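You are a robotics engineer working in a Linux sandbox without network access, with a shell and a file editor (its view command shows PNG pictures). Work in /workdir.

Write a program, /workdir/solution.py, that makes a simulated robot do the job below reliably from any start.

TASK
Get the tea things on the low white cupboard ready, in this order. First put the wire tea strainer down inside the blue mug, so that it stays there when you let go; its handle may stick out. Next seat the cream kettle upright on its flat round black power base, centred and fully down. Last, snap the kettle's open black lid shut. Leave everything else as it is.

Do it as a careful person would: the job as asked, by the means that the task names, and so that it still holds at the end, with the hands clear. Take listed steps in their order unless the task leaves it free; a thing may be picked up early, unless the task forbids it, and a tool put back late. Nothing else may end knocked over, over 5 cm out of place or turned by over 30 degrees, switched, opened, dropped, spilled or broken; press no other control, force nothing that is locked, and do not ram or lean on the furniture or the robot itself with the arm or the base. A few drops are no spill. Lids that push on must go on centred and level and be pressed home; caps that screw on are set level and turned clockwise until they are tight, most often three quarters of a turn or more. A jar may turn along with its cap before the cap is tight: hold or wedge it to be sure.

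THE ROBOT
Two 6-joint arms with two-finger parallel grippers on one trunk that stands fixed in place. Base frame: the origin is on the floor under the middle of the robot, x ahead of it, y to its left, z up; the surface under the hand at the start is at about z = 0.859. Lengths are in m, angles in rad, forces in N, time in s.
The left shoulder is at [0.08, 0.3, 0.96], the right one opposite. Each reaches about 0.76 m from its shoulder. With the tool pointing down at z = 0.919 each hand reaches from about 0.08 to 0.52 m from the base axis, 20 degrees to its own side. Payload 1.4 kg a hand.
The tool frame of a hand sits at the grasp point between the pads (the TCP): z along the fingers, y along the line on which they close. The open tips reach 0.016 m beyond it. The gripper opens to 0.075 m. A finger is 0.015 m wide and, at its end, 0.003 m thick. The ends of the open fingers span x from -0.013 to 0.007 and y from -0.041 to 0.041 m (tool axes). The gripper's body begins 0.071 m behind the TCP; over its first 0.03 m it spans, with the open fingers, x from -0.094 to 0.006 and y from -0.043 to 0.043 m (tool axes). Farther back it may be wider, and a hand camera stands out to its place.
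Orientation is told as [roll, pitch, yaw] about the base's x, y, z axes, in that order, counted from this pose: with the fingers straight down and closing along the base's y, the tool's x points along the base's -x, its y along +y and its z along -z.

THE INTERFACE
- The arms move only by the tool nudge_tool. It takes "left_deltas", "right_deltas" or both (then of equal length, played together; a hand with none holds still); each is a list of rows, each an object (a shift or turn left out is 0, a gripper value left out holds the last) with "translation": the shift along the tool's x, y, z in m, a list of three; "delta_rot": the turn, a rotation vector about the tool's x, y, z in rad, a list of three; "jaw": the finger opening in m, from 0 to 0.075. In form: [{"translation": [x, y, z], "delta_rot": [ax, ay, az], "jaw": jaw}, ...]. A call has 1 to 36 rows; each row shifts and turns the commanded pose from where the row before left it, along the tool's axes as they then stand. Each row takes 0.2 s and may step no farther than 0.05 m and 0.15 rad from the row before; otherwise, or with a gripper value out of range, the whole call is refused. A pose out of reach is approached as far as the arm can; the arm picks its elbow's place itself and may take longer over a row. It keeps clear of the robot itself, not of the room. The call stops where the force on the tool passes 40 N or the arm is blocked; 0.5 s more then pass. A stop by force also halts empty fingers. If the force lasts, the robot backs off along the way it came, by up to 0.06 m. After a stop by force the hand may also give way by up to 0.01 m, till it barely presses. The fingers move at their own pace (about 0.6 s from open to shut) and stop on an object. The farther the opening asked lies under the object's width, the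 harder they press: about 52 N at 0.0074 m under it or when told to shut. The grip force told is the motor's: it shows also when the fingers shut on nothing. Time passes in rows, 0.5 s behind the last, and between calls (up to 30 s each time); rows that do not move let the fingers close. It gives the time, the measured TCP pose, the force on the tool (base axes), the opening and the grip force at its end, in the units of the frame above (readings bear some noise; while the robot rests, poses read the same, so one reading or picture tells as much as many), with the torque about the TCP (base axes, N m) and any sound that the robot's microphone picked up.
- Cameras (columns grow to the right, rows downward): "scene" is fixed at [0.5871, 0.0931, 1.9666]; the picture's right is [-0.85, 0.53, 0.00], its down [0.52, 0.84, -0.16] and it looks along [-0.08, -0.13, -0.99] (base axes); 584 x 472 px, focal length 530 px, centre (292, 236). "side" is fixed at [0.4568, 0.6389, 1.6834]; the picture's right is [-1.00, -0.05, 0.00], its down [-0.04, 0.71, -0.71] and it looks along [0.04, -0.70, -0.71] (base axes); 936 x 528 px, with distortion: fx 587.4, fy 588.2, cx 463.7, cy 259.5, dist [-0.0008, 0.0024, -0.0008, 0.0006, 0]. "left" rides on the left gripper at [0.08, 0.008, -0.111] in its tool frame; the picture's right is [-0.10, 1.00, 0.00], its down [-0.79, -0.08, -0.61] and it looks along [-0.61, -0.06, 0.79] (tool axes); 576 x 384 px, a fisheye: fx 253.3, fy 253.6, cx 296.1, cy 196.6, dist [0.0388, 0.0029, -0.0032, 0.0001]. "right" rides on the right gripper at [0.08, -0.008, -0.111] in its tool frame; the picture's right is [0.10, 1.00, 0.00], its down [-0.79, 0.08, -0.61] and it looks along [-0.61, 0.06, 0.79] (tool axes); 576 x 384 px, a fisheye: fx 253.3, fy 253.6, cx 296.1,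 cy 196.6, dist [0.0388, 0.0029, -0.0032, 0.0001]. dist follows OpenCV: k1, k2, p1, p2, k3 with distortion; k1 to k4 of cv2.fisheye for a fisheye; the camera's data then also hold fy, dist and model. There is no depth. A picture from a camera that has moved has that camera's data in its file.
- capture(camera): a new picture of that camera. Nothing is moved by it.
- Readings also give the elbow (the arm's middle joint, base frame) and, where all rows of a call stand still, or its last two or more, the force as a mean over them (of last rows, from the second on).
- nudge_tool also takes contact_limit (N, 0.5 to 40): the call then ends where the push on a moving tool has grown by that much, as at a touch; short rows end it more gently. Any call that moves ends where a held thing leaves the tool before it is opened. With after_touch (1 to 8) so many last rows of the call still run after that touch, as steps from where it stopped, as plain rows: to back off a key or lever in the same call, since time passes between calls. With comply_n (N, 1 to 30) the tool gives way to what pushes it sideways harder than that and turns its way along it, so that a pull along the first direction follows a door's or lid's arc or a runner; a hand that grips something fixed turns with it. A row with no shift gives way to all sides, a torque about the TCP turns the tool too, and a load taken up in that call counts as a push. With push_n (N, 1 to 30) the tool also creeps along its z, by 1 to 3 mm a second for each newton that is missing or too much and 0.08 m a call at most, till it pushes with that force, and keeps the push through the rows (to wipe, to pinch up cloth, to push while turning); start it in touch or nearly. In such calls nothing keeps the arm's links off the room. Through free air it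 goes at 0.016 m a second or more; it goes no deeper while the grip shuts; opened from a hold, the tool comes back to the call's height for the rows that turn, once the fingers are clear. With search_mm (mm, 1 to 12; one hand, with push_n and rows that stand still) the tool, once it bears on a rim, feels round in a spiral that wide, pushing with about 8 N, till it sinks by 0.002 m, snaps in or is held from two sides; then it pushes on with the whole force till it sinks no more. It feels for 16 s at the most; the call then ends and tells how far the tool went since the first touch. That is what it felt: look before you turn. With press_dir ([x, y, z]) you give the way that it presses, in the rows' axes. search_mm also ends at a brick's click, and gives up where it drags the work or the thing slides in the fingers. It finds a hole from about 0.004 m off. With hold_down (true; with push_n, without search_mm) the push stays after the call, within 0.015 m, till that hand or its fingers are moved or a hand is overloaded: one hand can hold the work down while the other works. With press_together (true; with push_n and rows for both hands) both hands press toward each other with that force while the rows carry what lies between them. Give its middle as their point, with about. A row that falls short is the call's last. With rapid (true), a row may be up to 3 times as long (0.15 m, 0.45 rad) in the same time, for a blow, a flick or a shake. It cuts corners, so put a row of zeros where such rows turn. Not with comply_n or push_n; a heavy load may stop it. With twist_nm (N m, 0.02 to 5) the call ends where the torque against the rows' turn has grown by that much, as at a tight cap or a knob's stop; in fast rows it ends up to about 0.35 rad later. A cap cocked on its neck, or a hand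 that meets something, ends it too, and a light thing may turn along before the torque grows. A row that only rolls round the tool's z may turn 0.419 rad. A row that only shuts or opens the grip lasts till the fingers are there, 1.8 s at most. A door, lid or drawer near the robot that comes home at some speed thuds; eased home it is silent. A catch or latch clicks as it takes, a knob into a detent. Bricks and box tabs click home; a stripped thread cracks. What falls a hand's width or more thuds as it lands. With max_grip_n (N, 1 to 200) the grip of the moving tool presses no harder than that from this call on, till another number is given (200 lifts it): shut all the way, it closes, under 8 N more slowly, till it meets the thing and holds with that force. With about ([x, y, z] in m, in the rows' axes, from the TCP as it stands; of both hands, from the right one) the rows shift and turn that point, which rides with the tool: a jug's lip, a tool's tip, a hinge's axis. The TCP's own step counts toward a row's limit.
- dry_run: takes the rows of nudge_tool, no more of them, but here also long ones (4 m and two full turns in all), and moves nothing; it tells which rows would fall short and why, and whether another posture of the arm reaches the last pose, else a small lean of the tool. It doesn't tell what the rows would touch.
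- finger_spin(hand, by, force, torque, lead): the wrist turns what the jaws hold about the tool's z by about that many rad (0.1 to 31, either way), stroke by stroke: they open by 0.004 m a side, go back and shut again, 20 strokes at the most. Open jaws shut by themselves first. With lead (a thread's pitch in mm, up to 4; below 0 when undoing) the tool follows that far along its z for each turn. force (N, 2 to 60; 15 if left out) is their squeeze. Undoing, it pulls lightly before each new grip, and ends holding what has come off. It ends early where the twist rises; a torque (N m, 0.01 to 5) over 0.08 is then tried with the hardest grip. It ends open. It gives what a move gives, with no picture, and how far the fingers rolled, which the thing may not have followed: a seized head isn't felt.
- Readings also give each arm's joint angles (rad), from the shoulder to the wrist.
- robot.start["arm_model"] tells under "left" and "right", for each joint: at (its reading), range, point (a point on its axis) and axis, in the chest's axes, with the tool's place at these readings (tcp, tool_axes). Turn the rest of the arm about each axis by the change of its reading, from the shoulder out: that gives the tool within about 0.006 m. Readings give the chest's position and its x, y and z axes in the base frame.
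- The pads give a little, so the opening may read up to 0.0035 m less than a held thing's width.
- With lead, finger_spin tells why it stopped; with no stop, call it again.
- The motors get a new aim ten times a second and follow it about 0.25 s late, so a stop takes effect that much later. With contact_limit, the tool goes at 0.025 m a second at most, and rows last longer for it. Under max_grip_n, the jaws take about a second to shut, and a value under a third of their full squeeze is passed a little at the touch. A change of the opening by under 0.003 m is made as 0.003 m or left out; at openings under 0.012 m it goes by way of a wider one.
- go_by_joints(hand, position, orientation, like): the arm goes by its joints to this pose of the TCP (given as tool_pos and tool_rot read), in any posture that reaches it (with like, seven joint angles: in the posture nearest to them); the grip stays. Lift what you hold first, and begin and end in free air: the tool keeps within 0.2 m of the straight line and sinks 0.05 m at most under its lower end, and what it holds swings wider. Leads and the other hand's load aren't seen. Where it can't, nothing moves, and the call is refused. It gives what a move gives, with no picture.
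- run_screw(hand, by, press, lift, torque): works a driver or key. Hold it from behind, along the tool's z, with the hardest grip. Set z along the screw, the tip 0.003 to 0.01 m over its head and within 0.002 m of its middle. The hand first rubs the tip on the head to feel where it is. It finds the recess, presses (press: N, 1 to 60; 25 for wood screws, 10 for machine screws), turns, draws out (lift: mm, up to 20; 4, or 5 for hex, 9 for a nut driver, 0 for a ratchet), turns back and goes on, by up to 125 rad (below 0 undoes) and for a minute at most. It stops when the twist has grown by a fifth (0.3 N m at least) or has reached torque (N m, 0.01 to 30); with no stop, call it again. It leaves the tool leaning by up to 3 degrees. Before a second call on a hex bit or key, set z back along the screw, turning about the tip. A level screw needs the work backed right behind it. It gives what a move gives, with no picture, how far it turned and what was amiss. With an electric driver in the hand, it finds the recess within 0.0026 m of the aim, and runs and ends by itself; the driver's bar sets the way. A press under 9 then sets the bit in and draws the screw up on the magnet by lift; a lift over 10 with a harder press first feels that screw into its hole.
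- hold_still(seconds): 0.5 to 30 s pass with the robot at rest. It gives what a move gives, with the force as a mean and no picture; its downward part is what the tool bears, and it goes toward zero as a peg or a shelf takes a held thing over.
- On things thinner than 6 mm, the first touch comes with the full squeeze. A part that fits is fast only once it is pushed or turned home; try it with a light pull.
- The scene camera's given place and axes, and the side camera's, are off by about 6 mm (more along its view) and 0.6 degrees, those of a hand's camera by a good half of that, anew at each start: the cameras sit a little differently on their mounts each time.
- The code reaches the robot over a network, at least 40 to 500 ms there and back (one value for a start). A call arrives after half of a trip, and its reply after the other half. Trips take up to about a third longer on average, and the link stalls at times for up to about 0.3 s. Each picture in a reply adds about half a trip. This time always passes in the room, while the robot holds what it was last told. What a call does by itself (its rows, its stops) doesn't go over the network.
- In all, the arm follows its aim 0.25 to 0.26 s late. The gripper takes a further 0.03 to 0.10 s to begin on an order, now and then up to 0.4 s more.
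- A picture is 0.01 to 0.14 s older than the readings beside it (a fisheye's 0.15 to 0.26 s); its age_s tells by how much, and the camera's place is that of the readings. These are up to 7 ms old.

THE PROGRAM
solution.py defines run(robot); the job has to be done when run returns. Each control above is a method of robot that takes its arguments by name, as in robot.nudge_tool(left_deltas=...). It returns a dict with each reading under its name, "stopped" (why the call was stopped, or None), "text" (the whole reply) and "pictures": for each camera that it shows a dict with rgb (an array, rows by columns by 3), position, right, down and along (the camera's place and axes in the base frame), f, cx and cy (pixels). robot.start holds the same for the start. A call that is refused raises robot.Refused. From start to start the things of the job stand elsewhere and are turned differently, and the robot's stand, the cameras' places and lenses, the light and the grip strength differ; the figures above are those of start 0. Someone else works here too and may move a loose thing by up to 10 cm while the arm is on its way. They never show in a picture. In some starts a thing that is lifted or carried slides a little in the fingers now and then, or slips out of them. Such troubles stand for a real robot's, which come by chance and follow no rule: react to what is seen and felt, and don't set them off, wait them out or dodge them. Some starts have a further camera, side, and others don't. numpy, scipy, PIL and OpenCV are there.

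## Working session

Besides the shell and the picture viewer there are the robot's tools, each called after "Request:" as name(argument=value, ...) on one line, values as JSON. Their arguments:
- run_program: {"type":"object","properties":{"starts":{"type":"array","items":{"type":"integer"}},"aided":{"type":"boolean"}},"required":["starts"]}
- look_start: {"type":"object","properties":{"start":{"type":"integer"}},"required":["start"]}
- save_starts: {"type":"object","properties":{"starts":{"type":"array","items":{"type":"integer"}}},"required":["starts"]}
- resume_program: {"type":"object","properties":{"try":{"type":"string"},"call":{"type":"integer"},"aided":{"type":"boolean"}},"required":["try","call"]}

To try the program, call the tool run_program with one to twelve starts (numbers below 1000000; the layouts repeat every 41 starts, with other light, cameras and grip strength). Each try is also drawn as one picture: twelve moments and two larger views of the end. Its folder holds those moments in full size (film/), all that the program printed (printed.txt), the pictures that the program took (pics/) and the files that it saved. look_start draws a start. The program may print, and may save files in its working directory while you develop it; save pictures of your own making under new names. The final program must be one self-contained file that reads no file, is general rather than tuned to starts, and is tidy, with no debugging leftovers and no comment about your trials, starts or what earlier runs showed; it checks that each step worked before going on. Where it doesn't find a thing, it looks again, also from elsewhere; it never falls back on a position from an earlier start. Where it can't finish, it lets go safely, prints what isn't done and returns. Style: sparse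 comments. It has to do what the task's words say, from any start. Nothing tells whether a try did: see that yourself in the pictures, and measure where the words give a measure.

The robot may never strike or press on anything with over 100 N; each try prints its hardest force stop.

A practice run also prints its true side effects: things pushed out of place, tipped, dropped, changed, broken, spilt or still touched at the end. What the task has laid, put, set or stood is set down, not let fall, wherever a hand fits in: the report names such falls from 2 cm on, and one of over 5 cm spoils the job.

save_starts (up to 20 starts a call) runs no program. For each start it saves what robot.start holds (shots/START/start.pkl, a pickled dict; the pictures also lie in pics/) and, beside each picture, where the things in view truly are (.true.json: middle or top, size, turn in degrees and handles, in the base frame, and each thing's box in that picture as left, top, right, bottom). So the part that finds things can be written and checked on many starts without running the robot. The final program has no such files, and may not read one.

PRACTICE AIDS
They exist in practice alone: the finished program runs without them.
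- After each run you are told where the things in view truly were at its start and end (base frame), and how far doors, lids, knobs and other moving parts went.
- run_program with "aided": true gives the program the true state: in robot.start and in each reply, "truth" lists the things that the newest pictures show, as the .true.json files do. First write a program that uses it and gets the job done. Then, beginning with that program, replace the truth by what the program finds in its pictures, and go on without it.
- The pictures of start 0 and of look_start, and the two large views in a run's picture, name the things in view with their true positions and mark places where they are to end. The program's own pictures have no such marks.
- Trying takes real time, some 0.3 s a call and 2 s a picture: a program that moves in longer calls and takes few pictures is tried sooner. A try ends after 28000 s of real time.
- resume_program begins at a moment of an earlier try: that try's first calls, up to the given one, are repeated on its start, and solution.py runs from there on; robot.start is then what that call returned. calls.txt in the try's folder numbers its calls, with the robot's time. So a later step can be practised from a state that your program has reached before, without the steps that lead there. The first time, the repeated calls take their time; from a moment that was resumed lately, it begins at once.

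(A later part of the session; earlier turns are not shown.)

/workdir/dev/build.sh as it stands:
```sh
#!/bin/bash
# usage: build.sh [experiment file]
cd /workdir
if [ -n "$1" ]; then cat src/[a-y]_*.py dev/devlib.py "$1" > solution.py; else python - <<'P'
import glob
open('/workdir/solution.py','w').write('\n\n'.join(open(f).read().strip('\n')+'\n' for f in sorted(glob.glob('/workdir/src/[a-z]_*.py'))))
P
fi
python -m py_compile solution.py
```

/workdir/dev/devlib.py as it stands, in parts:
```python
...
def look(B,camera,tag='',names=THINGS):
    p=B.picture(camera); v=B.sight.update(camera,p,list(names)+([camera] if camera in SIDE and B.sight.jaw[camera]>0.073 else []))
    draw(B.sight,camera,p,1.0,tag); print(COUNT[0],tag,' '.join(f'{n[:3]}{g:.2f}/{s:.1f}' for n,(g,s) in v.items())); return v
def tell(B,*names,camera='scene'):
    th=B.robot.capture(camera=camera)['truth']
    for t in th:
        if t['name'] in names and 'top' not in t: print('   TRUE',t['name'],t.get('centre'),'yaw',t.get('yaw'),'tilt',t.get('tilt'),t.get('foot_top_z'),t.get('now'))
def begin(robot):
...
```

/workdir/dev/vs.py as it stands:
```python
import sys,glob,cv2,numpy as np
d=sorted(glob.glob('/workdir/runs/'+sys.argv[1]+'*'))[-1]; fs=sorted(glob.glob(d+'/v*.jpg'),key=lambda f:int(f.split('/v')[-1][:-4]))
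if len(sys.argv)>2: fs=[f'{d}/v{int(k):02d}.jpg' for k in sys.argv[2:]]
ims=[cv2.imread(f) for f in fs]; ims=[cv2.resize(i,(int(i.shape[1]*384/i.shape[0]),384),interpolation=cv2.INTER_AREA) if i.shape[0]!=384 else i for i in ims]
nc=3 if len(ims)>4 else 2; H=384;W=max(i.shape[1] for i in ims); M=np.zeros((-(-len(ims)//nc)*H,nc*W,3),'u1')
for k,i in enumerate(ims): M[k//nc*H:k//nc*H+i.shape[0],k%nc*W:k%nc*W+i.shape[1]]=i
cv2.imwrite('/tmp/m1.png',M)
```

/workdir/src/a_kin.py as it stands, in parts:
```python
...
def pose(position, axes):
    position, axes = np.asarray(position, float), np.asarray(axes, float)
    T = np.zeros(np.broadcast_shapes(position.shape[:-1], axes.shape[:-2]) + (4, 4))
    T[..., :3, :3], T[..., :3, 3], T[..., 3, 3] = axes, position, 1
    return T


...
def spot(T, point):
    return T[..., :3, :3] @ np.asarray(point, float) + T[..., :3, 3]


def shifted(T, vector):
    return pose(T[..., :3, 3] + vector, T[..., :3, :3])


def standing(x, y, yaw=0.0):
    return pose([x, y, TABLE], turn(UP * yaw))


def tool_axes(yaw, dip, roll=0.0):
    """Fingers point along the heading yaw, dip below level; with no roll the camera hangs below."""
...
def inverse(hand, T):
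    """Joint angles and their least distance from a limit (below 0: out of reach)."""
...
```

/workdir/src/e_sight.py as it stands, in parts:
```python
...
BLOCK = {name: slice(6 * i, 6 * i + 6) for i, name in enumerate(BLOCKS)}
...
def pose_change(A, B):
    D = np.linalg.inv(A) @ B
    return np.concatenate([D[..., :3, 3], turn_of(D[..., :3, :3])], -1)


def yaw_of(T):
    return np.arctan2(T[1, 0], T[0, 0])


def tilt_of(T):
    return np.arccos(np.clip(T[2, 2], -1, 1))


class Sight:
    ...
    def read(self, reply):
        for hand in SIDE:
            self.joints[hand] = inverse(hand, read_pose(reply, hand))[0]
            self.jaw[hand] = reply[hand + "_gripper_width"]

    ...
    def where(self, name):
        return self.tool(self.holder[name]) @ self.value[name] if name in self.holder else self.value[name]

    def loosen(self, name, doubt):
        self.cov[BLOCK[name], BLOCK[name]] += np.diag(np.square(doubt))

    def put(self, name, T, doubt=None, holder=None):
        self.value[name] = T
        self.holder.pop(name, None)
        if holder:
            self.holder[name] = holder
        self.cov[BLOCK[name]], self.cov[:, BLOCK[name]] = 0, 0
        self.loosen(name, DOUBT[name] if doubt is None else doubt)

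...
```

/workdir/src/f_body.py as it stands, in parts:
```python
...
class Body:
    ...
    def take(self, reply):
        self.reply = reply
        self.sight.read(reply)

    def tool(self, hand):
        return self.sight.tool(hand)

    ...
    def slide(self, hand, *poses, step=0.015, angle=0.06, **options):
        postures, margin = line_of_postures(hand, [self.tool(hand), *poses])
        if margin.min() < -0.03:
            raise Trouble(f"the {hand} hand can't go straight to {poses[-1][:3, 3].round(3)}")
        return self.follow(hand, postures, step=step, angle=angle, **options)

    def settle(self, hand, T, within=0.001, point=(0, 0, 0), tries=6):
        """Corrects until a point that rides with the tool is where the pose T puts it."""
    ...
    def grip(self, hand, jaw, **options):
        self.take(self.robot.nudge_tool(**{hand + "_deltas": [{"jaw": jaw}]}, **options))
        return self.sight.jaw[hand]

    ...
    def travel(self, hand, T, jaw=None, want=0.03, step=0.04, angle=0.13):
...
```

View /tmp/m1.png

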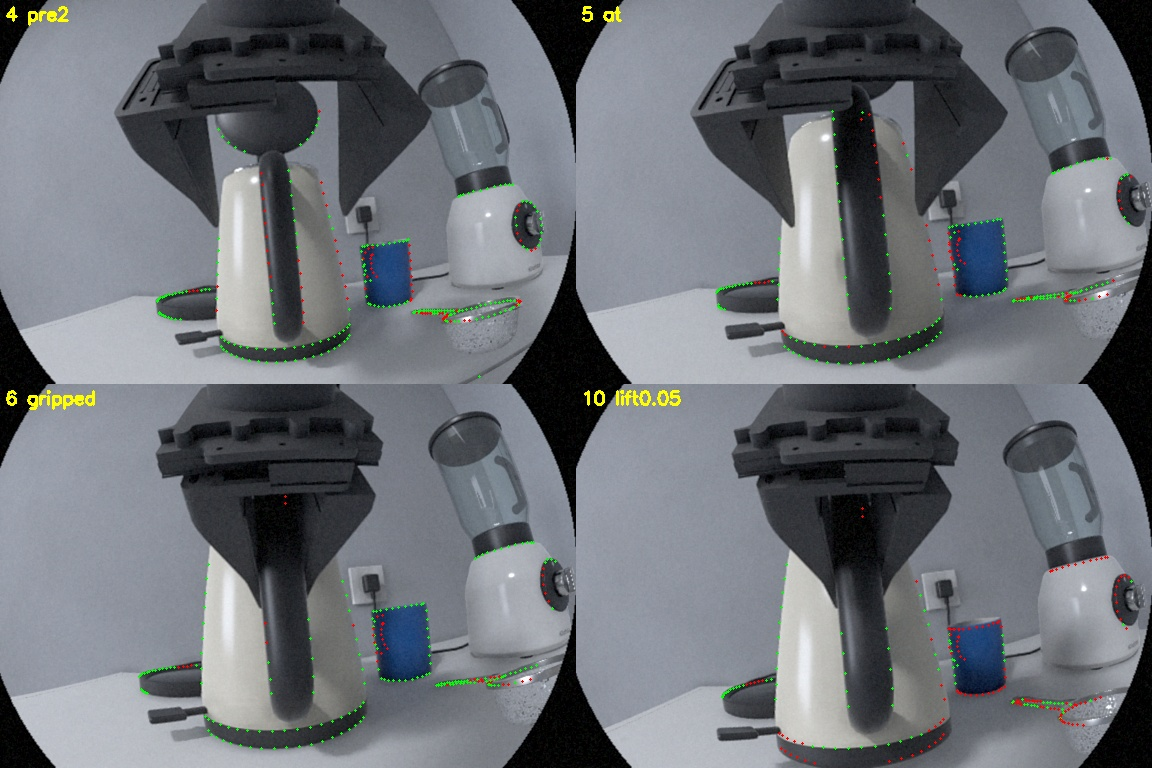

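```bash
cd /workdir; cat > dev/exp2.py <<'E'
def run(robot):
    B,S=begin(robot); h='left'
    look(B,h)
    back=lambda T,d: T@pose([0,0,-d],np.eye(3))
    for name,(px,pz),dip,deep in (('corner',(0.114,0.167),0.6,0.033),('top',(0.085,0.173),0.15,0.0),('mid',(0.124,0.113),0.3,0.03)):
        def grasp():
            K=S.where('kettle'); R=K[:3,:3]@tool_axes(np.pi,dip)
            return pose(spot(K,[px,0,pz])+deep*R[:,2],R)
        B.travel(h,back(grasp(),0.12)); look(B,h,'pre')
        B.slide(h,back(grasp(),0.07)); B.settle(h,back(grasp(),0.07)); look(B,h,'pre2')
        B.slide(h,grasp()); B.settle(h,grasp())
        print(name,'jaw',B.grip(h,0.0),B.reply['left_grip_force'],B.reply['left_force']); look(B,h,'gripped'); tell(B,'kettle')
        S.put('kettle',np.linalg.inv(B.tool(h))@S.where('kettle'),[0.002]*3+[0.02]*3,h)
        T0=B.tool(h); G0=S.value['kettle']; o0=S.value[h+' joints'].copy()
        for dz in (0.015,0.03,0.05,0.06,0.06):
            B.slide(h,shifted(T0,[0,0,dz]),step=0.005); S.loosen('kettle',[0.003]*3+[0.04]*3); S.loosen(h+' joints',[0.003,0.01,0.01,0.01,0.005,0.005]); look(B,h,f'lift{dz}')
            print('  ',(B.tool(h)-T0)[:3,3],B.reply['left_force'],B.reply['left_wrist_torque'],S.jaw[h],'est',S.where('kettle')[:3,3],np.degrees(tilt_of(S.where('kettle'))).round(1),'slip',pose_change(G0,S.value['kettle'])[3:],'flex',((S.value[h+' joints']-o0)*1e3).round(0)); tell(B,'kettle')
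        B.take(robot.hold_still(seconds=8)); tell(B,'kettle')
        B.slide(h,shifted(T0,[0,0,0.01]),step=0.005); print(B.reply['left_force']); B.slide(h,T0); B.slide(h,T0); tell(B,'kettle'); K=S.where('kettle'); B.grip(h,0.075); B.slide(h,back(B.tool(h),0.1))
        S.put('kettle',standing(*K[:2,3],yaw_of(K))); S.loosen(h+' joints',[0.003,0.01,0.01,0.01,0.005,0.005]); look(B,'scene'); look(B,h)
E
dev/build.sh dev/exp2.py
```

```text
(no output)
```

Request:
run_program(starts=[2], aided=true)

```text
start 2: the program ran to its end; ended at 202 s after 159 calls; force stops 0; side effects: none; picture: runs/006_start2/film.png
truly, at the start (base frame, m): tea strainer middle [0.454, -0.141, 0.884], turned 173.0 degrees; mug top [0.622, -0.15, 0.867], turned 2.0 degrees; kettle middle [0.519, 0.02, 0.958], turned -180.0 degrees; kettle base top [0.716, 0.159, 0.877], turned -14.0 degrees; kettle lid middle [0.497, 0.019, 1.116], turned to 81.9 degrees (shut 0.0, open 82.0); blender speed dial middle [0.477, -0.34, 0.945], turned to 0.0 degrees (shut 0.0, open 120.0); kettle switch middle [0.495, 0.117, 0.882], turned to -0.0 degrees (shut 0.0, open 14.0); right cupboard door middle [0.367, -0.294, 0.67], turned to 0.0 degrees (shut 0.0, open 108.0); left cupboard door middle [0.367, 0.154, 0.67], turned to 0.0 degrees (shut 0.0, open 108.0); blender middle [0.57, -0.34, 0.935], turned -90.0 degrees; blender jug middle [0.57, -0.365, 1.113], turned -90.0 degrees; kettle base middle [0.716, 0.159, 0.871], turned -14.0 degrees; mug middle [0.64, -0.149, 0.907], turned 2.0 degrees; blender lid middle [0.57, -0.34, 1.222], turned -90.0 degrees; kettle base cord middle [0.812, 0.154, 0.897]
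truly, at the end (base frame, m): tea strainer middle [0.454, -0.141, 0.884], turned 173.0 degrees; mug top [0.622, -0.15, 0.867], turned 2.0 degrees; kettle middle [0.519, 0.017, 0.958], turned 174.0 degrees; kettle base top [0.716, 0.159, 0.877], turned -14.0 degrees; kettle lid middle [0.498, 0.019, 1.116], turned to 81.9 degrees (shut 0.0, open 82.0); kettle switch middle [0.505, 0.115, 0.882], turned to 0.0 degrees (shut 0.0, open 14.0); blender speed dial middle [0.477, -0.34, 0.945], turned to 0.0 degrees (shut 0.0, open 120.0); blender jug middle [0.57, -0.365, 1.113], turned -90.0 degrees; blender lid middle [0.57, -0.34, 1.222], turned -90.0 degrees; mug middle [0.64, -0.149, 0.907], turned 2.0 degrees; blender middle [0.57, -0.34, 0.935], turned -90.0 degrees; left cupboard door middle [0.367, 0.154, 0.67], turned to 0.0 degrees (shut 0.0, open 108.0); kettle base middle [0.716, 0.159, 0.871], turned -14.0 degrees
truly, parts that move: kettle lid turns from 0 (shut) to 82 (open) degrees: 81.9 at the start, 81.3 to 82 on the way, 81.9 at the end; blender speed dial turns from 0 (shut) to 120 (open) degrees: 0 at the start, 0 to 0 on the way, 0 at the end; kettle switch turns from 0 (shut) to 14 (open) degrees: -0 at the start, -0 to -0 on the way, 0 at the end; right cupboard door turns from 0 (shut) to 108 (open) degrees: 0 at the start, 0 to 0 on the way, 0 at the end; left cupboard door turns from 0 (shut) to 108 (open) degrees: 0 at the start, 0 to 0 on the way, 0 at the end
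75.0 tilt 19 [0.858, 1.115] None
[-0.6, -2.1, 1.3]
   TRUE kettle [0.52, 0.018, 0.958] yaw 175.0 tilt 0 [0.86, 1.056] None
21  ket0.81/0.7 mug0.56/1.0 bas0.81/1.0 str0.85/1.0 ble0.86/0.8
22  ket1.00/0.4 mug0.74/0.7 bas0.00/0.0 str0.00/0.0 ble1.00/0.2 lef0.00/0.0
23 pre ket1.00/0.9 mug0.78/1.0 bas0.91/0.5 str0.88/1.0 ble0.96/0.5 lef0.00/0.0
24 pre2 ket0.97/0.8 mug0.80/1.0 bas0.90/0.5 str0.85/1.0 ble0.94/0.5 lef0.00/0.0
mid jaw 0.0188 53.8 [0.5, -1.0, 1.3]
25 gripped ket0.88/0.5 mug0.78/0.8 bas0.88/0.4 str0.77/0.7 ble0.90/0.4
   TRUE kettle [0.52, 0.018, 0.958] yaw 175.0 tilt 0 [0.86, 1.056] None
26 lift0.015 ket0.94/0.5 mug0.74/0.7 bas0.86/0.4 str0.69/0.7 ble0.91/0.4
   [-0.0035  0.0014 -0.0012] [0.7, -1.1, -6.3] [-0.32, -0.4, 0.04] 0.0188 est [0.5409 0.0162 0.8599] 0.4 slip [ 0.0088  0.0265 -0.011 ] flex [ -2.   5.   5. -15.  -0.   1.]
   TRUE kettle [0.516, 0.019, 0.958] yaw 175.0 tilt 0 [0.86, 1.056] None
27 lift0.03 ket0.95/0.5 mug0.74/0.7 bas0.90/0.3 str0.81/0.8 ble0.88/0.4
   [-0.0084  0.005   0.0048] [2.0, -0.3, -9.0] [-0.43, -0.09, 0.03] 0.0188 est [0.5331 0.0222 0.8635] 2.3 slip [ 0.0086  0.04   -0.0134] flex [ -2.   5.  11. -19.   1.  -1.]
   TRUE kettle [0.511, 0.023, 0.962] yaw 174.0 tilt 3 [0.858, 1.066] None
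28 lift0.05 ket0.92/0.5 mug0.76/0.7 bas0.62/0.1 str0.82/0.7 ble0.95/0.4
   [-0.0097  0.0091  0.0268] [1.9, -0.7, -9.3] [-0.24, 0.13, -0.05] 0.0188 est [0.5207 0.0319 0.8739] 8.4 slip [ 0.0005 -0.05   -0.0226] flex [ -1.   2.  15. -17.  -2.   2.]
   TRUE kettle [0.507, 0.027, 0.974] yaw 174.0 tilt 10 [0.855, 1.093] None
29 lift0.06 ket0.79/0.4 mug0.84/0.6 bas0.00/0.0 str0.87/0.6 ble0.95/0.4
   [-0.0082  0.0077  0.0394] [-0.1, 1.0, -13.1] [-0.16, 0.4, -0.06] 0.0191 est [0.5148 0.0309 0.882 ] 9.5 slip [-0.0131 -0.0783 -0.0357] flex [-3. -1. 13. -4. -1. -0.]
   TRUE kettle [0.507, 0.026, 0.979] yaw 175.0 tilt 13 [0.855, 1.103] None
30 lift0.06 ket0.94/0.5 mug0.86/0.6 bas0.77/0.2 str0.89/0.7 ble0.83/0.4
   [-0.0117  0.0089  0.0353] [-0.1, -0.5, 0.2] [-0.06, -0.14, -0.07] 0.0188 est [0.5088 0.0302 0.8765] 11.9 slip [ 0.0072 -0.1007 -0.0422] flex [-4. -5.  5.  2.  2. -3.]
   TRUE kettle [0.504, 0.025, 0.977] yaw 174.0 tilt 12 [0.855, 1.099] None
   TRUE kettle [0.504, 0.025, 0.977] yaw 174.0 tilt 12 [0.855, 1.099] None
[-3.1, -0.4, 0.0]
   TRUE kettle [0.519, 0.017, 0.958] yaw 174.0 tilt 0 [0.86, 1.056] None
31  ket0.75/0.8 mug0.54/1.0 bas0.83/1.0 str0.93/1.0 ble0.86/0.8
32  ket0.96/0.8 mug0.81/1.0 bas0.91/0.5 str0.83/1.0 ble0.97/0.5 lef0.00/0.0
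```

```bash
cd /workdir; head -60 runs/006_start2/printed.txt | cut -c1-220; python dev/vs.py 006 5 10 15 20 25 30
```

```text
1  ket0.76/0.7 mug0.58/1.0 bas0.85/1.0 str1.00/1.0 ble0.87/0.8
2  ket0.79/0.5 mug0.00/0.0 bas1.00/1.0 str0.00/0.0 ble1.00/0.2 lef0.00/0.0
3 pre ket0.95/0.8 mug0.74/1.0 bas0.97/0.6 str0.73/1.0 ble0.94/0.5 lef0.00/0.0
4 pre2 ket0.95/0.7 mug0.78/1.0 bas0.96/0.6 str0.59/0.8 ble0.91/0.5 lef0.00/0.0
corner jaw 0.0221 54.1 [-1.0, 0.3, -0.2]
5 gripped ket0.89/0.4 mug0.75/1.0 bas0.91/0.5 str0.59/0.5 ble1.00/0.2
   TRUE kettle [0.519, 0.02, 0.958] yaw 180.0 tilt 0 [0.86, 1.056] None
6 lift0.015 ket0.94/0.4 mug0.70/1.0 bas0.94/0.5 str0.49/0.6 ble0.87/0.3
   [-0.0059  0.0011  0.0016] [-3.0, 2.4, -5.9] [-0.28, -0.08, 0.1] 0.0221 est [0.5374 0.0233 0.8612] 0.6 slip [ 0.0059  0.0283 -0.0047] flex [ 0.  0. -3.  2. -0.  1.]
   TRUE kettle [0.514, 0.021, 0.958] yaw 180.0 tilt 0 [0.86, 1.056] None
7 lift0.03 ket0.94/0.5 mug0.76/1.0 bas0.94/0.5 str0.61/0.7 ble0.95/0.3
   [-0.0107  0.0038  0.0076] [-2.7, 3.0, -9.2] [-0.34, 0.01, 0.07] 0.0221 est [0.5287 0.0289 0.865 ] 2.5 slip [ 0.0111  0.0588 -0.005 ] flex [-0.  3. -4.  4. -3.  1.]
   TRUE kettle [0.508, 0.024, 0.962] yaw 179.0 tilt 2 [0.859, 1.065] None
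8 lift0.05 ket0.36/0.5 mug0.72/1.0 bas0.93/0.5 str0.55/0.6 ble0.94/0.3
   [-0.008   0.0047  0.0264] [-1.2, 3.4, -12.2] [-0.21, 0.21, -0.04] 0.0221 est [0.5303 0.0316 0.8876] 3.3 slip [ 0.0143  0.0369 -0.0079] flex [ 1.  4. -4.  7. -5.  3.]
   TRUE kettle [0.497, 0.026, 0.975] yaw 179.0 tilt 11 [0.856, 1.095] None
9 lift0.06 ket0.26/0.5 mug0.78/1.0 bas0.93/0.4 str0.72/0.5 ble1.00/0.2
   [-0.005   0.0033  0.0432] [-2.0, 1.1, -13.1] [-0.08, 0.28, 0.02] 0.0221 est [0.5353 0.0252 0.9058] 1.8 slip [0.0466 0.0184 0.0429] flex [ 0.  7. -5.  7. -7.  4.]
   TRUE kettle [0.486, 0.024, 0.989] yaw -180.0 tilt 18 [0.86, 1.118] None
10 lift0.06 ket0.34/0.5 mug0.70/1.0 bas0.92/0.4 str0.65/0.4 ble1.00/0.2
   [-0.0027  0.0007  0.0488] [0.6, -0.8, -12.8] [-0.04, 0.38, -0.05] 0.0221 est [0.5402 0.016  0.9136] 3.4 slip [ 0.0698 -0.0052  0.0367] flex [ 0.  8. -5.  8. -8.  5.]
   TRUE kettle [0.49, 0.021, 0.996] yaw 180.0 tilt 17 [0.87, 1.122] None
   TRUE kettle [0.49, 0.02, 0.997] yaw 180.0 tilt 17 [0.871, 1.123] None
[4.0, -4.5, -5.9]
   TRUE kettle [0.51, 0.014, 0.973] yaw -179.0 tilt 9 [0.856, 1.09] None
11  ket0.78/0.7 mug0.64/1.0 bas0.81/1.0 str0.80/1.0 ble0.86/0.8
12  ket0.98/0.4 mug0.68/0.8 bas1.00/0.6 str0.00/0.0 ble1.00/0.2 lef0.00/0.0
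13 pre ket1.00/0.4 mug0.77/0.8 bas0.86/0.3 str0.00/0.0 ble0.90/0.4 lef0.00/0.0
14 pre2 ket1.00/0.4 mug0.81/0.8 bas0.71/0.3 str0.00/0.0 ble0.90/0.3 lef0.00/0.0
top jaw 0.0238 53.9 [-0.6, 0.4, -0.2]
15 gripped ket0.66/0.2 mug0.66/0.6 bas0.78/0.3 str0.00/0.0 ble1.00/0.2
   TRUE kettle [0.52, 0.016, 0.958] yaw 175.0 tilt 0 [0.86, 1.056] None
16 lift0.015 ket0.92/0.2 mug0.70/0.6 bas0.84/0.3 str0.00/0.0 ble1.00/0.2
   [-0.0003 -0.0008 -0.0006] [1.6, -0.5, -3.4] [-0.23, -0.31, 0.03] 0.0238 est [0.5415 0.0139 0.8534] 0.7 slip [ 0.0115  0.017  -0.0066] flex [-1.  4.  1. -1. -0. -3.]
   TRUE kettle [0.52, 0.016, 0.958] yaw 175.0 tilt 0 [0.86, 1.056] None
17 lift0.03 ket0.96/0.2 mug0.90/0.6 bas0.82/0.3 str0.90/0.2 ble1.00/0.2
   [-0.0052  0.0021 -0.    ] [0.4, 0.2, -7.0] [-0.5, -0.11, 0.09] 0.0238 est [0.5319 0.0179 0.8485] 1.6 slip [ 0.0394  0.0491 -0.0033] flex [-1.  5.  2. -2. -2. -5.]
   TRUE kettle [0.515, 0.018, 0.958] yaw 175.0 tilt 0 [0.86, 1.056] None
18 lift0.05 ket0.84/0.3 mug0.96/0.5 bas0.76/0.2 str0.84/0.2 ble0.93/0.3
   [-0.0091  0.0045  0.0106] [1.2, -0.1, -11.3] [-0.24, 0.2, -0.02] 0.0238 est [0.5212 0.0271 0.856 ] 4.2 slip [ 0.061   0.0535 -0.0042] flex [-2.  5.  7. -1. -6. -4.]
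   TRUE kettle [0.506, 0.023, 0.966] yaw 174.0 tilt 5 [0.857, 1.074] None
19 lift0.06 ket0.36/0.3 mug0.73/0.4 bas0.00/0.0 str0.00/0.0 ble1.00/0.2
   [-0.0043  0.0034  0.0385] [0.0, 1.3, -13.5] [0.01, 0.28, -0.12] 0.0238 est [0.5336 0.0182 0.8873] 1.2 slip [0.0781 0.0414 0.0205] flex [-3.  6.  6.  0. -7. -3.]
   TRUE kettle [0.488, 0.022, 0.985] yaw 176.0 tilt 18 [0.858, 1.112] None
20 lift0.06 ket0.42/0.2 mug1.00/0.3 bas0.00/0.0 str0.00/0.0 ble1.00/0.2
   [-0.0071 -0.0003  0.0401] [-2.0, -0.4, 1.0] [0.09, 0.04, -0.08] 0.0238 est [0.5224 0.0136 0.8906] 1.0 slip [0.0609 0.0877 0.0028] flex [-4.  3.  0. -2. -8. -2.]
   TRUE kettle [0.482, 0.018, 0.987] yaw 175.0 tilt 19 [0.858, 1.115] None
   TRUE kettle [0.483, 0.018, 0.987] yaw 175.0 tilt 19 [0.858, 1.115] None
[-0.6, -2.1, 1.3]
   TRUE kettle [0.52, 0.018, 0.958] yaw 175.0 tilt 0 [0.86, 1.056] None
21  ket0.81/0.7 mug0.56/1.0 bas0.81/1.0 str0.85/1.0 ble0.86/0.8
22  ket1.00/0.4 mug0.74/0.7 bas0.00/0.0 str0.00/0.0 ble1.00/0.2 lef0.00/0.0
23 pre ket1.00/0.9 mug0.78/1.0 bas0.91/0.5 str0.88/1.0 ble0.96/0.5 lef0.00/0.0
24 pre2 ket0.97/0.8 mug0.80/1.0 bas0.90/0.5 str0.85/1.0 ble0.94/0.5 lef0.00/0.0
mid jaw 0.0188 53.8 [0.5, -1.0, 1.3]
25 gripped ket0.88/0.5 mug0.78/0.8 bas0.88/0.4 str0.77/0.7 ble0.90/0.4
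   TRUE kettle [0.52, 0.018, 0.958] yaw 175.0 tilt 0 [0.86, 1.056] None
26 lift0.015 ket0.94/0.5 mug0.74/0.7 bas0.86/0.4 str0.69/0.7 ble0.91/0.4
   [-0.0035  0.0014 -0.0012] [0.7, -1.1, -6.3] [-0.32, -0.4, 0.04] 0.0188 est [0.5409 0.0162 0.8599] 0.4 slip [ 0.0088  0.0265 -0.011 ] flex [ -2.   5.   5. -15.  -0.   1.]
   TRUE kettle [0.516, 0.019, 0.958] yaw 175.0 tilt 0 [0.86, 1.056] None
```

View /tmp/m1.png

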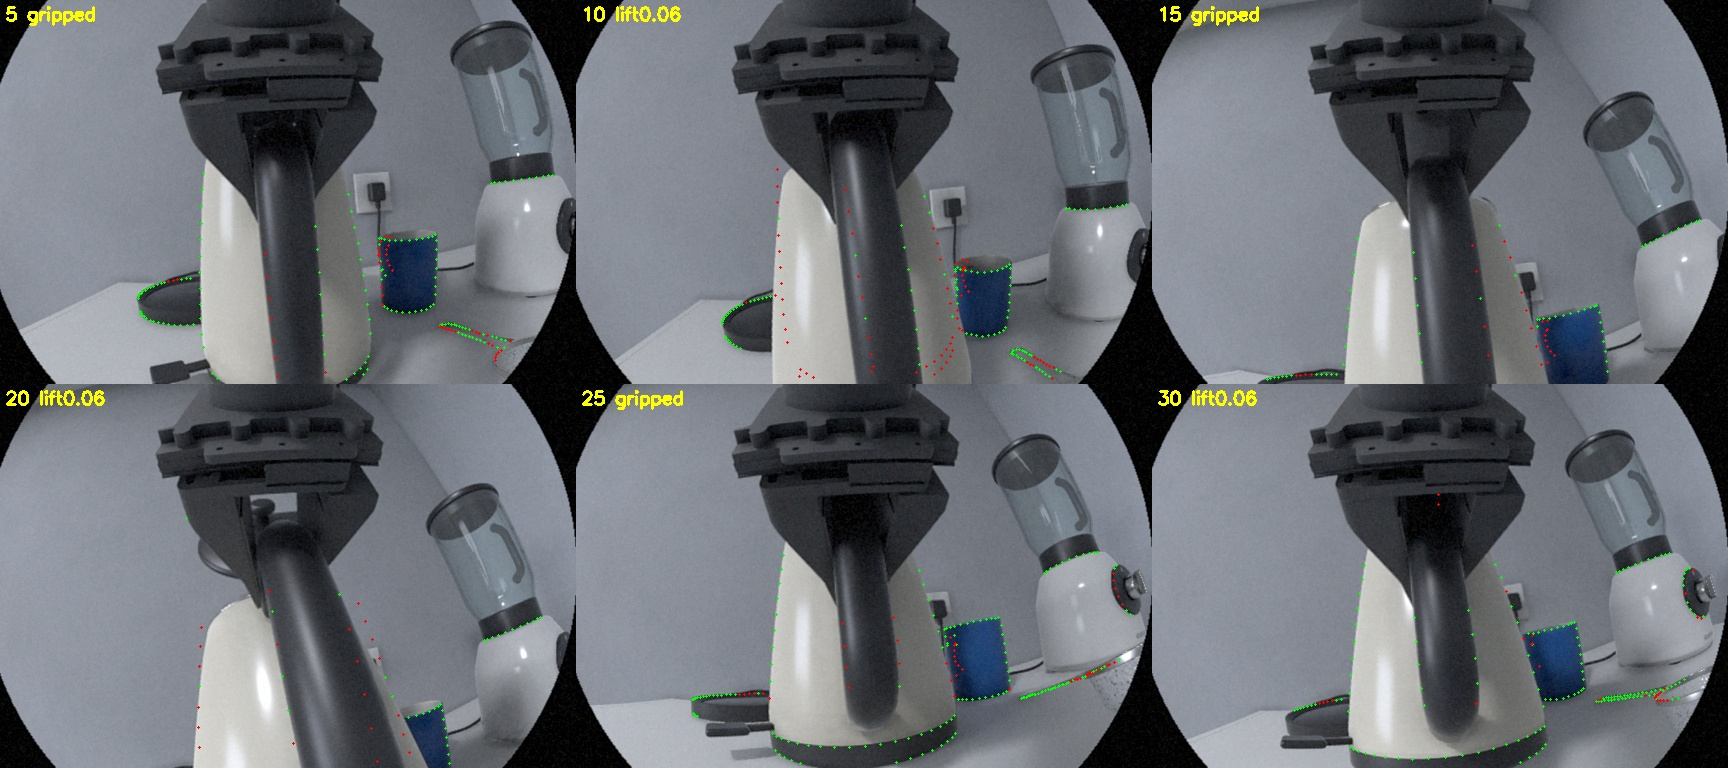

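```bash
cd /workdir; python - <<'E'
import re
s=open('src/e_sight.py').read()
s=s.replace('''    def loosen(self, name, doubt):
        self.cov[BLOCK[name], BLOCK[name]] += np.diag(np.square(doubt))
''','''    def loosen(self, name, doubt, pivot=(0, 0, 0)):
        link = np.eye(6)
        link[:3, 3:] = np.cross(pivot, np.eye(3)).T
        self.cov[BLOCK[name], BLOCK[name]] += link @ np.diag(np.square(doubt)) @ link.T
''')
open('src/e_sight.py','w').write(s)
E
cat > dev/exp2.py <<'E'
def run(robot):
    B,S=begin(robot); h='left'
    look(B,h)
    back=lambda T,d: T@pose([0,0,-d],np.eye(3))
    for name,tipz,dip in (('a',0.13,0.62),('b',0.112,0.5),('c',0.118,0.75)):
        def grasp():
            K=S.where('kettle'); R=K[:3,:3]@tool_axes(np.pi,dip)
            r=np.interp(tipz,[0.08,0.19],[0.0726,0.0594])
            return pose(spot(K,[r-0.002,0,tipz])-R@[-0.008,0,0.016],R)
        B.travel(h,back(grasp(),0.13)); look(B,h,'pre')
        B.slide(h,back(grasp(),0.08)); B.settle(h,back(grasp(),0.08)); look(B,h,'pre2')
        B.slide(h,back(grasp(),0.003)); B.settle(h,grasp())
        print(name,'jaw',B.grip(h,0.0),B.reply['left_grip_force'],B.reply['left_force']); S.loosen('kettle',[0.002]*3+[0.01]*3); look(B,h,'gripped'); tell(B,'kettle')
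        S.put('kettle',np.linalg.inv(B.tool(h))@S.where('kettle'),[0.002]*3+[0.01]*3,h)
        K0=S.where('kettle'); K0=standing(*K0[:2,3],yaw_of(K0)); G0=S.value['kettle']; o0=S.value[h+' joints'].copy()
        for dz in (0.01,0.02,0.03,0.03,0.03,0.03,0.03):
            B.slide(h,shifted(K0,[0,0,dz])@np.linalg.inv(S.value['kettle']),step=0.005); S.loosen('kettle',[0.001]*3+[0.02,0.06,0.02],(0.11,0,0.16)); S.loosen(h+' joints',[0.003,0.006,0.006,0.006,0.005,0.005]); look(B,h,f'lift{dz}')
            print('  ',B.reply['left_force'],B.reply['left_wrist_torque'],S.jaw[h],'est',S.where('kettle')[:3,3],np.degrees(tilt_of(S.where('kettle'))).round(1),'slip',pose_change(G0,S.value['kettle'])[3:],'flex',((S.value[h+' joints']-o0)*1e3).round(0),'lag',((inverse(h,B.aim[h])[0]-S.joints[h])*1e3).round(0)); tell(B,'kettle')
        B.take(robot.hold_still(seconds=15)); tell(B,'kettle')
        for dz in (0.015,0.005,-0.005,-0.005,-0.005):
            B.slide(h,shifted(K0,[0,0,dz])@np.linalg.inv(S.value['kettle']),step=0.005); print(B.reply['left_force'],'lag',((inverse(h,B.aim[h])[0]-S.joints[h])*1e3).round(0))
        tell(B,'kettle'); K=S.where('kettle'); B.grip(h,0.075); B.slide(h,back(B.tool(h),0.1))
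        S.put('kettle',standing(*K[:2,3],yaw_of(K))); S.loosen(h+' joints',[0.003,0.01,0.01,0.01,0.005,0.005]); look(B,'scene'); look(B,h)
    print('\n'*300)
E
dev/build.sh dev/exp2.py
```

```text
(no output)
```

Request:
run_program(starts=[2], aided=true)

```text
start 2: the program ran to its end; ended at 246 s after 189 calls; force stops 0; side effects: none; picture: runs/007_start2/film.png
truly, at the start (base frame, m): tea strainer middle [0.454, -0.141, 0.884], turned 173.0 degrees; mug top [0.622, -0.15, 0.867], turned 2.0 degrees; kettle middle [0.519, 0.02, 0.958], turned -180.0 degrees; kettle base top [0.716, 0.159, 0.877], turned -14.0 degrees; kettle lid middle [0.497, 0.019, 1.116], turned to 81.9 degrees (shut 0.0, open 82.0); blender speed dial middle [0.477, -0.34, 0.945], turned to 0.0 degrees (shut 0.0, open 120.0); kettle switch middle [0.495, 0.117, 0.882], turned to -0.0 degrees (shut 0.0, open 14.0); right cupboard door middle [0.367, -0.294, 0.67], turned to 0.0 degrees (shut 0.0, open 108.0); left cupboard door middle [0.367, 0.154, 0.67], turned to 0.0 degrees (shut 0.0, open 108.0); blender middle [0.57, -0.34, 0.935], turned -90.0 degrees; blender jug middle [0.57, -0.365, 1.113], turned -90.0 degrees; kettle base middle [0.716, 0.159, 0.871], turned -14.0 degrees; mug middle [0.64, -0.149, 0.907], turned 2.0 degrees; blender lid middle [0.57, -0.34, 1.222], turned -90.0 degrees; kettle base cord middle [0.812, 0.154, 0.897]
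truly, at the end (base frame, m): tea strainer middle [0.454, -0.141, 0.884], turned 173.0 degrees; mug top [0.622, -0.15, 0.867], turned 2.0 degrees; kettle middle [0.532, 0.013, 0.958], turned -180.0 degrees; kettle base top [0.716, 0.159, 0.877], turned -14.0 degrees; kettle lid middle [0.56, 0.013, 1.062], turned to 2.9 degrees (shut 0.0, open 82.0); kettle switch middle [0.508, 0.11, 0.882], turned to 0.0 degrees (shut 0.0, open 14.0); blender speed dial middle [0.477, -0.34, 0.945], turned to 0.0 degrees (shut 0.0, open 120.0); blender jug middle [0.57, -0.365, 1.113], turned -90.0 degrees; blender lid middle [0.57, -0.34, 1.222], turned -90.0 degrees; mug middle [0.64, -0.149, 0.907], turned 2.0 degrees; blender middle [0.57, -0.34, 0.935], turned -90.0 degrees; kettle base middle [0.716, 0.159, 0.871], turned -14.0 degrees; kettle base plug middle [0.828, 0.06, 1.02], turned -90.0 degrees; left cupboard door middle [0.367, 0.154, 0.67], turned to 0.0 degrees (shut 0.0, open 108.0)
truly, parts that move: kettle lid turns from 0 (shut) to 82 (open) degrees: 81.9 at the start, 2.9 to 82 on the way, 2.9 at the end; blender speed dial turns from 0 (shut) to 120 (open) degrees: 0 at the start, 0 to 0 on the way, 0 at the end; kettle switch turns from 0 (shut) to 14 (open) degrees: -0 at the start, -0 to -0 on the way, 0 at the end; right cupboard door turns from 0 (shut) to 108 (open) degrees: 0 at the start, 0 to 0 on the way, 0 at the end; left cupboard door turns from 0 (shut) to 108 (open) degrees: 0 at the start, 0 to 0 on the way, 0 at the end
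] yaw -179.0 tilt 0 [0.86, 1.056] None
32 lift0.03 ket0.93/0.6 mug0.73/1.0 bas0.97/0.5 str0.64/0.8 ble1.00/0.3
   [-4.3, 3.4, -9.5] [-0.29, -0.02, 0.06] 0.0198 est [0.5409 0.0279 0.8658] 2.7 slip [0.0305 0.0999 0.0006] flex [-0.  2.  1.  1. -4.  2.] lag [  3. -18. -39.   5.  22.  16.]
   TRUE kettle [0.518, 0.021, 0.962] yaw -179.0 tilt 3 [0.858, 1.066] None
33 lift0.03 ket0.92/0.6 mug0.77/1.0 bas0.97/0.5 str0.58/0.8 ble0.88/0.3
   [-1.9, 1.6, -9.3] [-0.1, 0.2, 0.02] 0.0198 est [0.5303 0.0295 0.8691] 5.9 slip [0.0364 0.0531 0.0007] flex [-1.  4. -1.  4. -4.  2.] lag [  4. -26. -52. -31.  27.   0.]
   TRUE kettle [0.512, 0.023, 0.969] yaw -179.0 tilt 6 [0.857, 1.08] None
34 lift0.03 ket0.85/0.6 mug0.72/1.0 bas0.97/0.5 str0.61/0.7 ble0.94/0.3
   [7.2, -4.6, -6.3] [-0.05, 0.49, 0.0] 0.0198 est [0.5316 0.0275 0.8691] 6.1 slip [0.0346 0.0077 0.003 ] flex [ 2.  6. -2.  7. -4.  1.] lag [  1. -58. -38. -81.  45.  -2.]
   TRUE kettle [0.514, 0.021, 0.969] yaw -180.0 tilt 6 [0.857, 1.081] None
35 lift0.03 ket0.90/0.6 mug0.74/1.0 bas0.97/0.5 str0.69/0.7 ble0.94/0.3
   [5.5, -4.4, -9.0] [-0.09, 0.73, -0.06] 0.0198 est [0.5351 0.0245 0.868 ] 4.3 slip [0.0332 0.0075 0.0026] flex [ 3.  8. -2.  8. -7.  2.] lag [   0.  -71.  -55. -112.   76.  -16.]
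   TRUE kettle [0.514, 0.019, 0.967] yaw 180.0 tilt 5 [0.858, 1.075] None
36 lift0.03 ket0.89/0.6 mug0.75/1.0 bas0.97/0.5 str0.61/0.6 ble1.00/0.2
   [0.5, 0.1, -12.4] [-0.12, 0.66, -0.09] 0.0198 est [0.5489 0.021  0.8858] 0.7 slip [0.0342 0.007  0.0039] flex [ 3. 10. -4.  9. -8.  2.] lag [   2.  -66.  -81. -115.   79.  -25.]
   TRUE kettle [0.523, 0.017, 0.983] yaw -179.0 tilt 1 [0.883, 1.083] None
   TRUE kettle [0.523, 0.016, 0.986] yaw -179.0 tilt 1 [0.886, 1.085] None
[-1.9, 0.9, -1.9] lag [0. 0. 0. 0. 0. 0.]
[0.7, -1.5, -0.7] lag [  2. -17.   2. -17.   1. -10.]
[-3.0, 0.0, -0.7] lag [  5. -13.   4. -40. -11. -36.]
[-3.2, 2.0, 1.6] lag [  6.   8.   4. -57. -16. -51.]
[-3.4, 0.8, 1.4] lag [  5.  11.   5. -58. -21. -52.]
   TRUE kettle [0.527, 0.015, 0.959] yaw -180.0 tilt 1 [0.858, 1.06] None
37  ket0.54/0.7 mug0.68/1.0 bas0.83/1.0 str0.82/0.8 ble0.86/0.8
38  ket0.70/0.5 mug0.74/1.0 bas0.97/0.5 str1.00/0.3 ble1.00/0.3 lef0.00/0.0
```

```bash
cd /workdir; grep -v '^$' runs/007_start2/printed.txt | sed -E 's/ mug.*//' | cut -c1-220
```

```text
1  ket0.76/0.7
2  ket0.79/0.5
3 pre ket0.94/0.9
4 pre2 ket0.95/0.8
a jaw 0.0205 54.3 [-0.9, 0.8, 0.6]
5 gripped ket0.93/0.5
   TRUE kettle [0.518, 0.021, 0.958] yaw 180.0 tilt 0 [0.86, 1.056] None
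6 lift0.01 ket0.89/0.6
   [-1.6, 1.1, -5.4] [-0.23, -0.14, 0.12] 0.0205 est [0.5425 0.0231 0.8611] 0.1 slip [ 0.0034  0.03   -0.0005] flex [-0.  1.  2. -2. -2.  1.] lag [ -2.  -9. -23.  -7.  18.  14.]
   TRUE kettle [0.515, 0.021, 0.958] yaw 180.0 tilt 0 [0.86, 1.056] None
7 lift0.02 ket0.94/0.6
   [-5.0, 4.6, -9.0] [-0.34, -0.16, 0.03] 0.0205 est [0.5401 0.0242 0.8622] 0.4 slip [ 0.0123  0.0759 -0.0022] flex [ 0. -0.  4. -4. -5.  6.] lag [  0. -10. -41. -28.  38.  20.]
   TRUE kettle [0.514, 0.022, 0.958] yaw 179.0 tilt 0 [0.86, 1.057] None
8 lift0.03 ket0.94/0.6
   [-4.9, 3.4, -9.2] [-0.24, 0.03, 0.04] 0.0205 est [0.5288 0.0306 0.8672] 4.3 slip [ 0.0132  0.0783 -0.0035] flex [-0.  0.  5. -2. -7.  7.] lag [  1. -31. -44. -75.  55.  18.]
   TRUE kettle [0.508, 0.024, 0.965] yaw 179.0 tilt 4 [0.857, 1.072] None
9 lift0.03 ket0.92/0.6
   [3.3, -2.7, -8.8] [-0.08, 0.29, 0.05] 0.0205 est [0.5277 0.0296 0.8687] 5.2 slip [ 0.0162  0.0397 -0.0028] flex [-0.  1.  5.  0. -9.  8.] lag [  -0.  -62.  -51. -110.   64.    5.]
   TRUE kettle [0.509, 0.024, 0.967] yaw 179.0 tilt 6 [0.857, 1.077] None
10 lift0.03 ket0.95/0.5
   [3.7, -4.5, -7.6] [-0.13, 0.47, -0.01] 0.0205 est [0.5255 0.0289 0.8687] 5.5 slip [ 0.0204  0.004  -0.0007] flex [ 3.  3.  6.  0. -9.  8.] lag [  -6.  -75.  -44. -149.   89.    7.]
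   TRUE kettle [0.508, 0.025, 0.968] yaw 179.0 tilt 6 [0.858, 1.078] None
11 lift0.03 ket0.91/0.6
   [-0.7, 0.8, -0.7] [-0.28, 0.03, -0.08] 0.0205 est [0.5287 0.0266 0.8646] 2.1 slip [ 0.0294  0.0932 -0.0002] flex [ 5. -2.  3.  0. -9.  9.] lag [-1.  0. -8. -9.  9.  7.]
   TRUE kettle [0.505, 0.022, 0.961] yaw 178.0 tilt 2 [0.859, 1.063] None
12 lift0.03 ket0.90/0.6
   [-5.0, 4.1, -8.8] [-0.24, -0.01, -0.04] 0.0205 est [0.5328 0.0239 0.8662] 2.9 slip [ 0.031   0.1017 -0.0007] flex [  2.  -1.   3.   0. -10.  10.] lag [  5. -15. -33. -20.  29.   4.]
   TRUE kettle [0.51, 0.019, 0.963] yaw 179.0 tilt 3 [0.858, 1.067] None
   TRUE kettle [0.511, 0.019, 0.963] yaw 179.0 tilt 3 [0.858, 1.068] None
[5.3, -9.9, -3.5] lag [  7. -41. -17. -43.  32.   2.]
[-0.8, 0.4, -7.8] lag [  7. -37. -25. -38.  30.  -2.]
[-0.9, -1.6, -2.9] lag [  7. -17. -10. -50.  14.  -7.]
[-3.6, 1.6, -3.7] lag [  6.  -8.  -4. -36.  -1. -18.]
[-1.0, -0.4, -1.6] lag [  5.  -2.  -2.  -8. -13. -30.]
   TRUE kettle [0.522, 0.02, 0.958] yaw -180.0 tilt 0 [0.86, 1.056] None
13  ket0.78/0.7
14  ket0.91/0.6
15 pre ket0.95/0.9
16 pre2 ket0.94/0.8
b jaw 0.0185 53.8 [-2.6, 2.0, 1.7]
17 gripped ket0.92/0.5
   TRUE kettle [0.523, 0.02, 0.958] yaw -180.0 tilt 0 [0.86, 1.056] None
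18 lift0.01 ket0.94/0.5
   [-1.7, 0.5, -3.8] [-0.13, -0.4, -0.09] 0.0185 est [0.5506 0.0229 0.8609] 0.4 slip [0.0007 0.0197 0.0023] flex [ 0.  1.  1. -1. -3.  1.] lag [ -3. -10.   1.  60. -20. -18.]
   TRUE kettle [0.523, 0.02, 0.958] yaw -179.0 tilt 0 [0.86, 1.056] None
19 lift0.02 ket0.76/0.5
   [-0.1, 0.1, 0.4] [-0.12, -0.27, 0.05] 0.0191 est [0.5439 0.0241 0.8624] 1.8 slip [ 0.0114  0.0264 -0.0031] flex [ 1.  2.  2. -2. -5.  2.] lag [ -0. -21.  -3.  34. -18.  -4.]
   TRUE kettle [0.52, 0.021, 0.958] yaw -180.0 tilt 0 [0.86, 1.056] None
20 lift0.03 ket0.91/0.6
   [-0.7, 1.7, -8.6] [-0.41, -0.13, 0.07] 0.0191 est [0.5399 0.0275 0.8634] 2.2 slip [ 0.0192  0.0536 -0.0033] flex [ 3.  2.  3. -2. -6.  1.] lag [ -6. -35. -26.   4.  18.  14.]
   TRUE kettle [0.516, 0.023, 0.96] yaw 180.0 tilt 1 [0.859, 1.061] None
21 lift0.03 ket0.92/0.5
   [-2.1, 3.2, -10.9] [-0.31, 0.17, 0.06] 0.0191 est [0.5324 0.0343 0.8667] 4.4 slip [ 0.0211  0.06   -0.0033] flex [ 4.  2.  5. -1. -7.  2.] lag [ -6. -37. -45. -49.  38.   7.]
   TRUE kettle [0.51, 0.027, 0.965] yaw 180.0 tilt 4 [0.857, 1.072] None
22 lift0.03 ket0.93/0.5
   [-4.3, 4.6, -10.0] [-0.1, 0.35, 0.01] 0.0191 est [0.5265 0.0309 0.869 ] 6.7 slip [ 0.0214 -0.013  -0.0018] flex [ 2.  1.  7. -2. -7.  2.] lag [ -5. -28. -56. -92.  44. -10.]
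   TRUE kettle [0.509, 0.024, 0.969] yaw -180.0 tilt 7 [0.857, 1.082] None
23 lift0.03 ket0.88/0.6
   [-1.8, -0.4, 0.3] [-0.29, 0.19, -0.02] 0.0191 est [0.5393 0.0262 0.8639] 2.6 slip [ 0.0368  0.0919 -0.0241] flex [ 3. -1.  4.  0. -6.  2.] lag [-1.  1. -2.  2.  2. -1.]
   TRUE kettle [0.513, 0.021, 0.961] yaw 177.0 tilt 2 [0.859, 1.063] None
24 lift0.03 ket0.91/0.6
   [-4.5, 4.6, -7.8] [-0.26, -0.07, 0.01] 0.0191 est [0.5392 0.0234 0.8644] 2.8 slip [ 0.0396  0.0939 -0.0233] flex [-0.  1.  3. -0. -7.  2.] lag [  3. -10. -40.   9.  26. -10.]
   TRUE kettle [0.516, 0.018, 0.962] yaw 179.0 tilt 3 [0.858, 1.066] None
   TRUE kettle [0.516, 0.018, 0.963] yaw 179.0 tilt 3 [0.858, 1.067] None
[0.6, -2.2, -6.4] lag [  7. -37. -19. -34.  40.  -9.]
[2.2, -3.9, -5.3] lag [  9. -41. -19. -35.  43.  -7.]
[2.3, -3.7, -1.8] lag [  9. -23.  -9. -28.  36.  -8.]
[1.5, -3.0, -0.7] lag [ 10. -14.  -8.   3.  17. -32.]
[0.5, -2.0, -1.0] lag [ 10. -10.  -6.  22.  10. -45.]
   TRUE kettle [0.525, 0.018, 0.958] yaw -180.0 tilt 0 [0.86, 1.056] None
25  ket0.81/0.7
26  ket0.96/0.7
27 pre ket0.95/0.9
28 pre2 ket0.94/0.8
c jaw 0.0198 54.1 [-4.5, 4.1, 0.6]
29 gripped ket0.92/0.6
   TRUE kettle [0.526, 0.017, 0.958] yaw -179.0 tilt 0 [0.86, 1.056] None
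30 lift0.01 ket0.94/0.6
   [-3.6, 4.1, -2.0] [-0.17, -0.05, -0.01] 0.0198 est [0.5526 0.02   0.8613] 0.3 slip [0.0023 0.0197 0.0001] flex [-0. -0.  1. -2. -1.  0.] lag [  1.  19.   0.  55. -12.  -7.]
   TRUE kettle [0.525, 0.017, 0.958] yaw -179.0 tilt 0 [0.86, 1.056] None
31 lift0.02 ket0.89/0.6
   [-2.5, 2.7, -5.7] [-0.48, -0.13, 0.02] 0.0198 est [0.5498 0.0208 0.8619] 0.2 slip [0.0194 0.0686 0.0024] flex [-0. -0.  2. -1. -2.  1.] lag [  3.   3. -20.  41.  -1.  14.]
   TRUE kettle [0.524, 0.018, 0.958] yaw -179.0 tilt 0 [0.86, 1.056] None
32 lift0.03 ket0.93/0.6
   [-4.3, 3.4, -9.5] [-0.29, -0.02, 0.06] 0.0198 est [0.5409 0.0279 0.8658] 2.7 slip [0.0305 0.0999 0.0006] flex [-0.  2.  1.  1. -4.  2.] lag [  3. -18. -39.   5.  22.  16.]
   TRUE kettle [0.518, 0.021, 0.962] yaw -179.0 tilt 3 [0.858, 1.066] None
33 lift0.03 ket0.92/0.6
   [-1.9, 1.6, -9.3] [-0.1, 0.2, 0.02] 0.0198 est [0.5303 0.0295 0.8691] 5.9 slip [0.0364 0.0531 0.0007] flex [-1.  4. -1.  4. -4.  2.] lag [  4. -26. -52. -31.  27.   0.]
   TRUE kettle [0.512, 0.023, 0.969] yaw -179.0 tilt 6 [0.857, 1.08] None
34 lift0.03 ket0.85/0.6
   [7.2, -4.6, -6.3] [-0.05, 0.49, 0.0] 0.0198 est [0.5316 0.0275 0.8691] 6.1 slip [0.0346 0.0077 0.003 ] flex [ 2.  6. -2.  7. -4.  1.] lag [  1. -58. -38. -81.  45.  -2.]
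   TRUE kettle [0.514, 0.021, 0.969] yaw -180.0 tilt 6 [0.857, 1.081] None
35 lift0.03 ket0.90/0.6
   [5.5, -4.4, -9.0] [-0.09, 0.73, -0.06] 0.0198 est [0.5351 0.0245 0.868 ] 4.3 slip [0.0332 0.0075 0.0026] flex [ 3.  8. -2.  8. -7.  2.] lag [   0.  -71.  -55. -112.   76.  -16.]
   TRUE kettle [0.514, 0.019, 0.967] yaw 180.0 tilt 5 [0.858, 1.075] None
36 lift0.03 ket0.89/0.6
   [0.5, 0.1, -12.4] [-0.12, 0.66, -0.09] 0.0198 est [0.5489 0.021  0.8858] 0.7 slip [0.0342 0.007  0.0039] flex [ 3. 10. -4.  9. -8.  2.] lag [   2.  -66.  -81. -115.   79.  -25.]
   TRUE kettle [0.523, 0.017, 0.983] yaw -179.0 tilt 1 [0.883, 1.083] None
   TRUE kettle [0.523, 0.016, 0.986] yaw -179.0 tilt 1 [0.886, 1.085] None
[-1.9, 0.9, -1.9] lag [0. 0. 0. 0. 0. 0.]
[0.7, -1.5, -0.7] lag [  2. -17.   2. -17.   1. -10.]
[-3.0, 0.0, -0.7] lag [  5. -13.   4. -40. -11. -36.]
[-3.2, 2.0, 1.6] lag [  6.   8.   4. -57. -16. -51.]
[-3.4, 0.8, 1.4] lag [  5.  11.   5. -58. -21. -52.]
   TRUE kettle [0.527, 0.015, 0.959] yaw -180.0 tilt 1 [0.858, 1.06] None
37  ket0.54/0.7
38  ket0.70/0.5
```

```bash
cd /workdir; grep -v -E 'capture$|hold_still$|nudge_tool$' runs/007_start2/calls.txt | head -20; python dev/vs.py 007 12 13 25 28 29 36
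```

```text
(no output)
```

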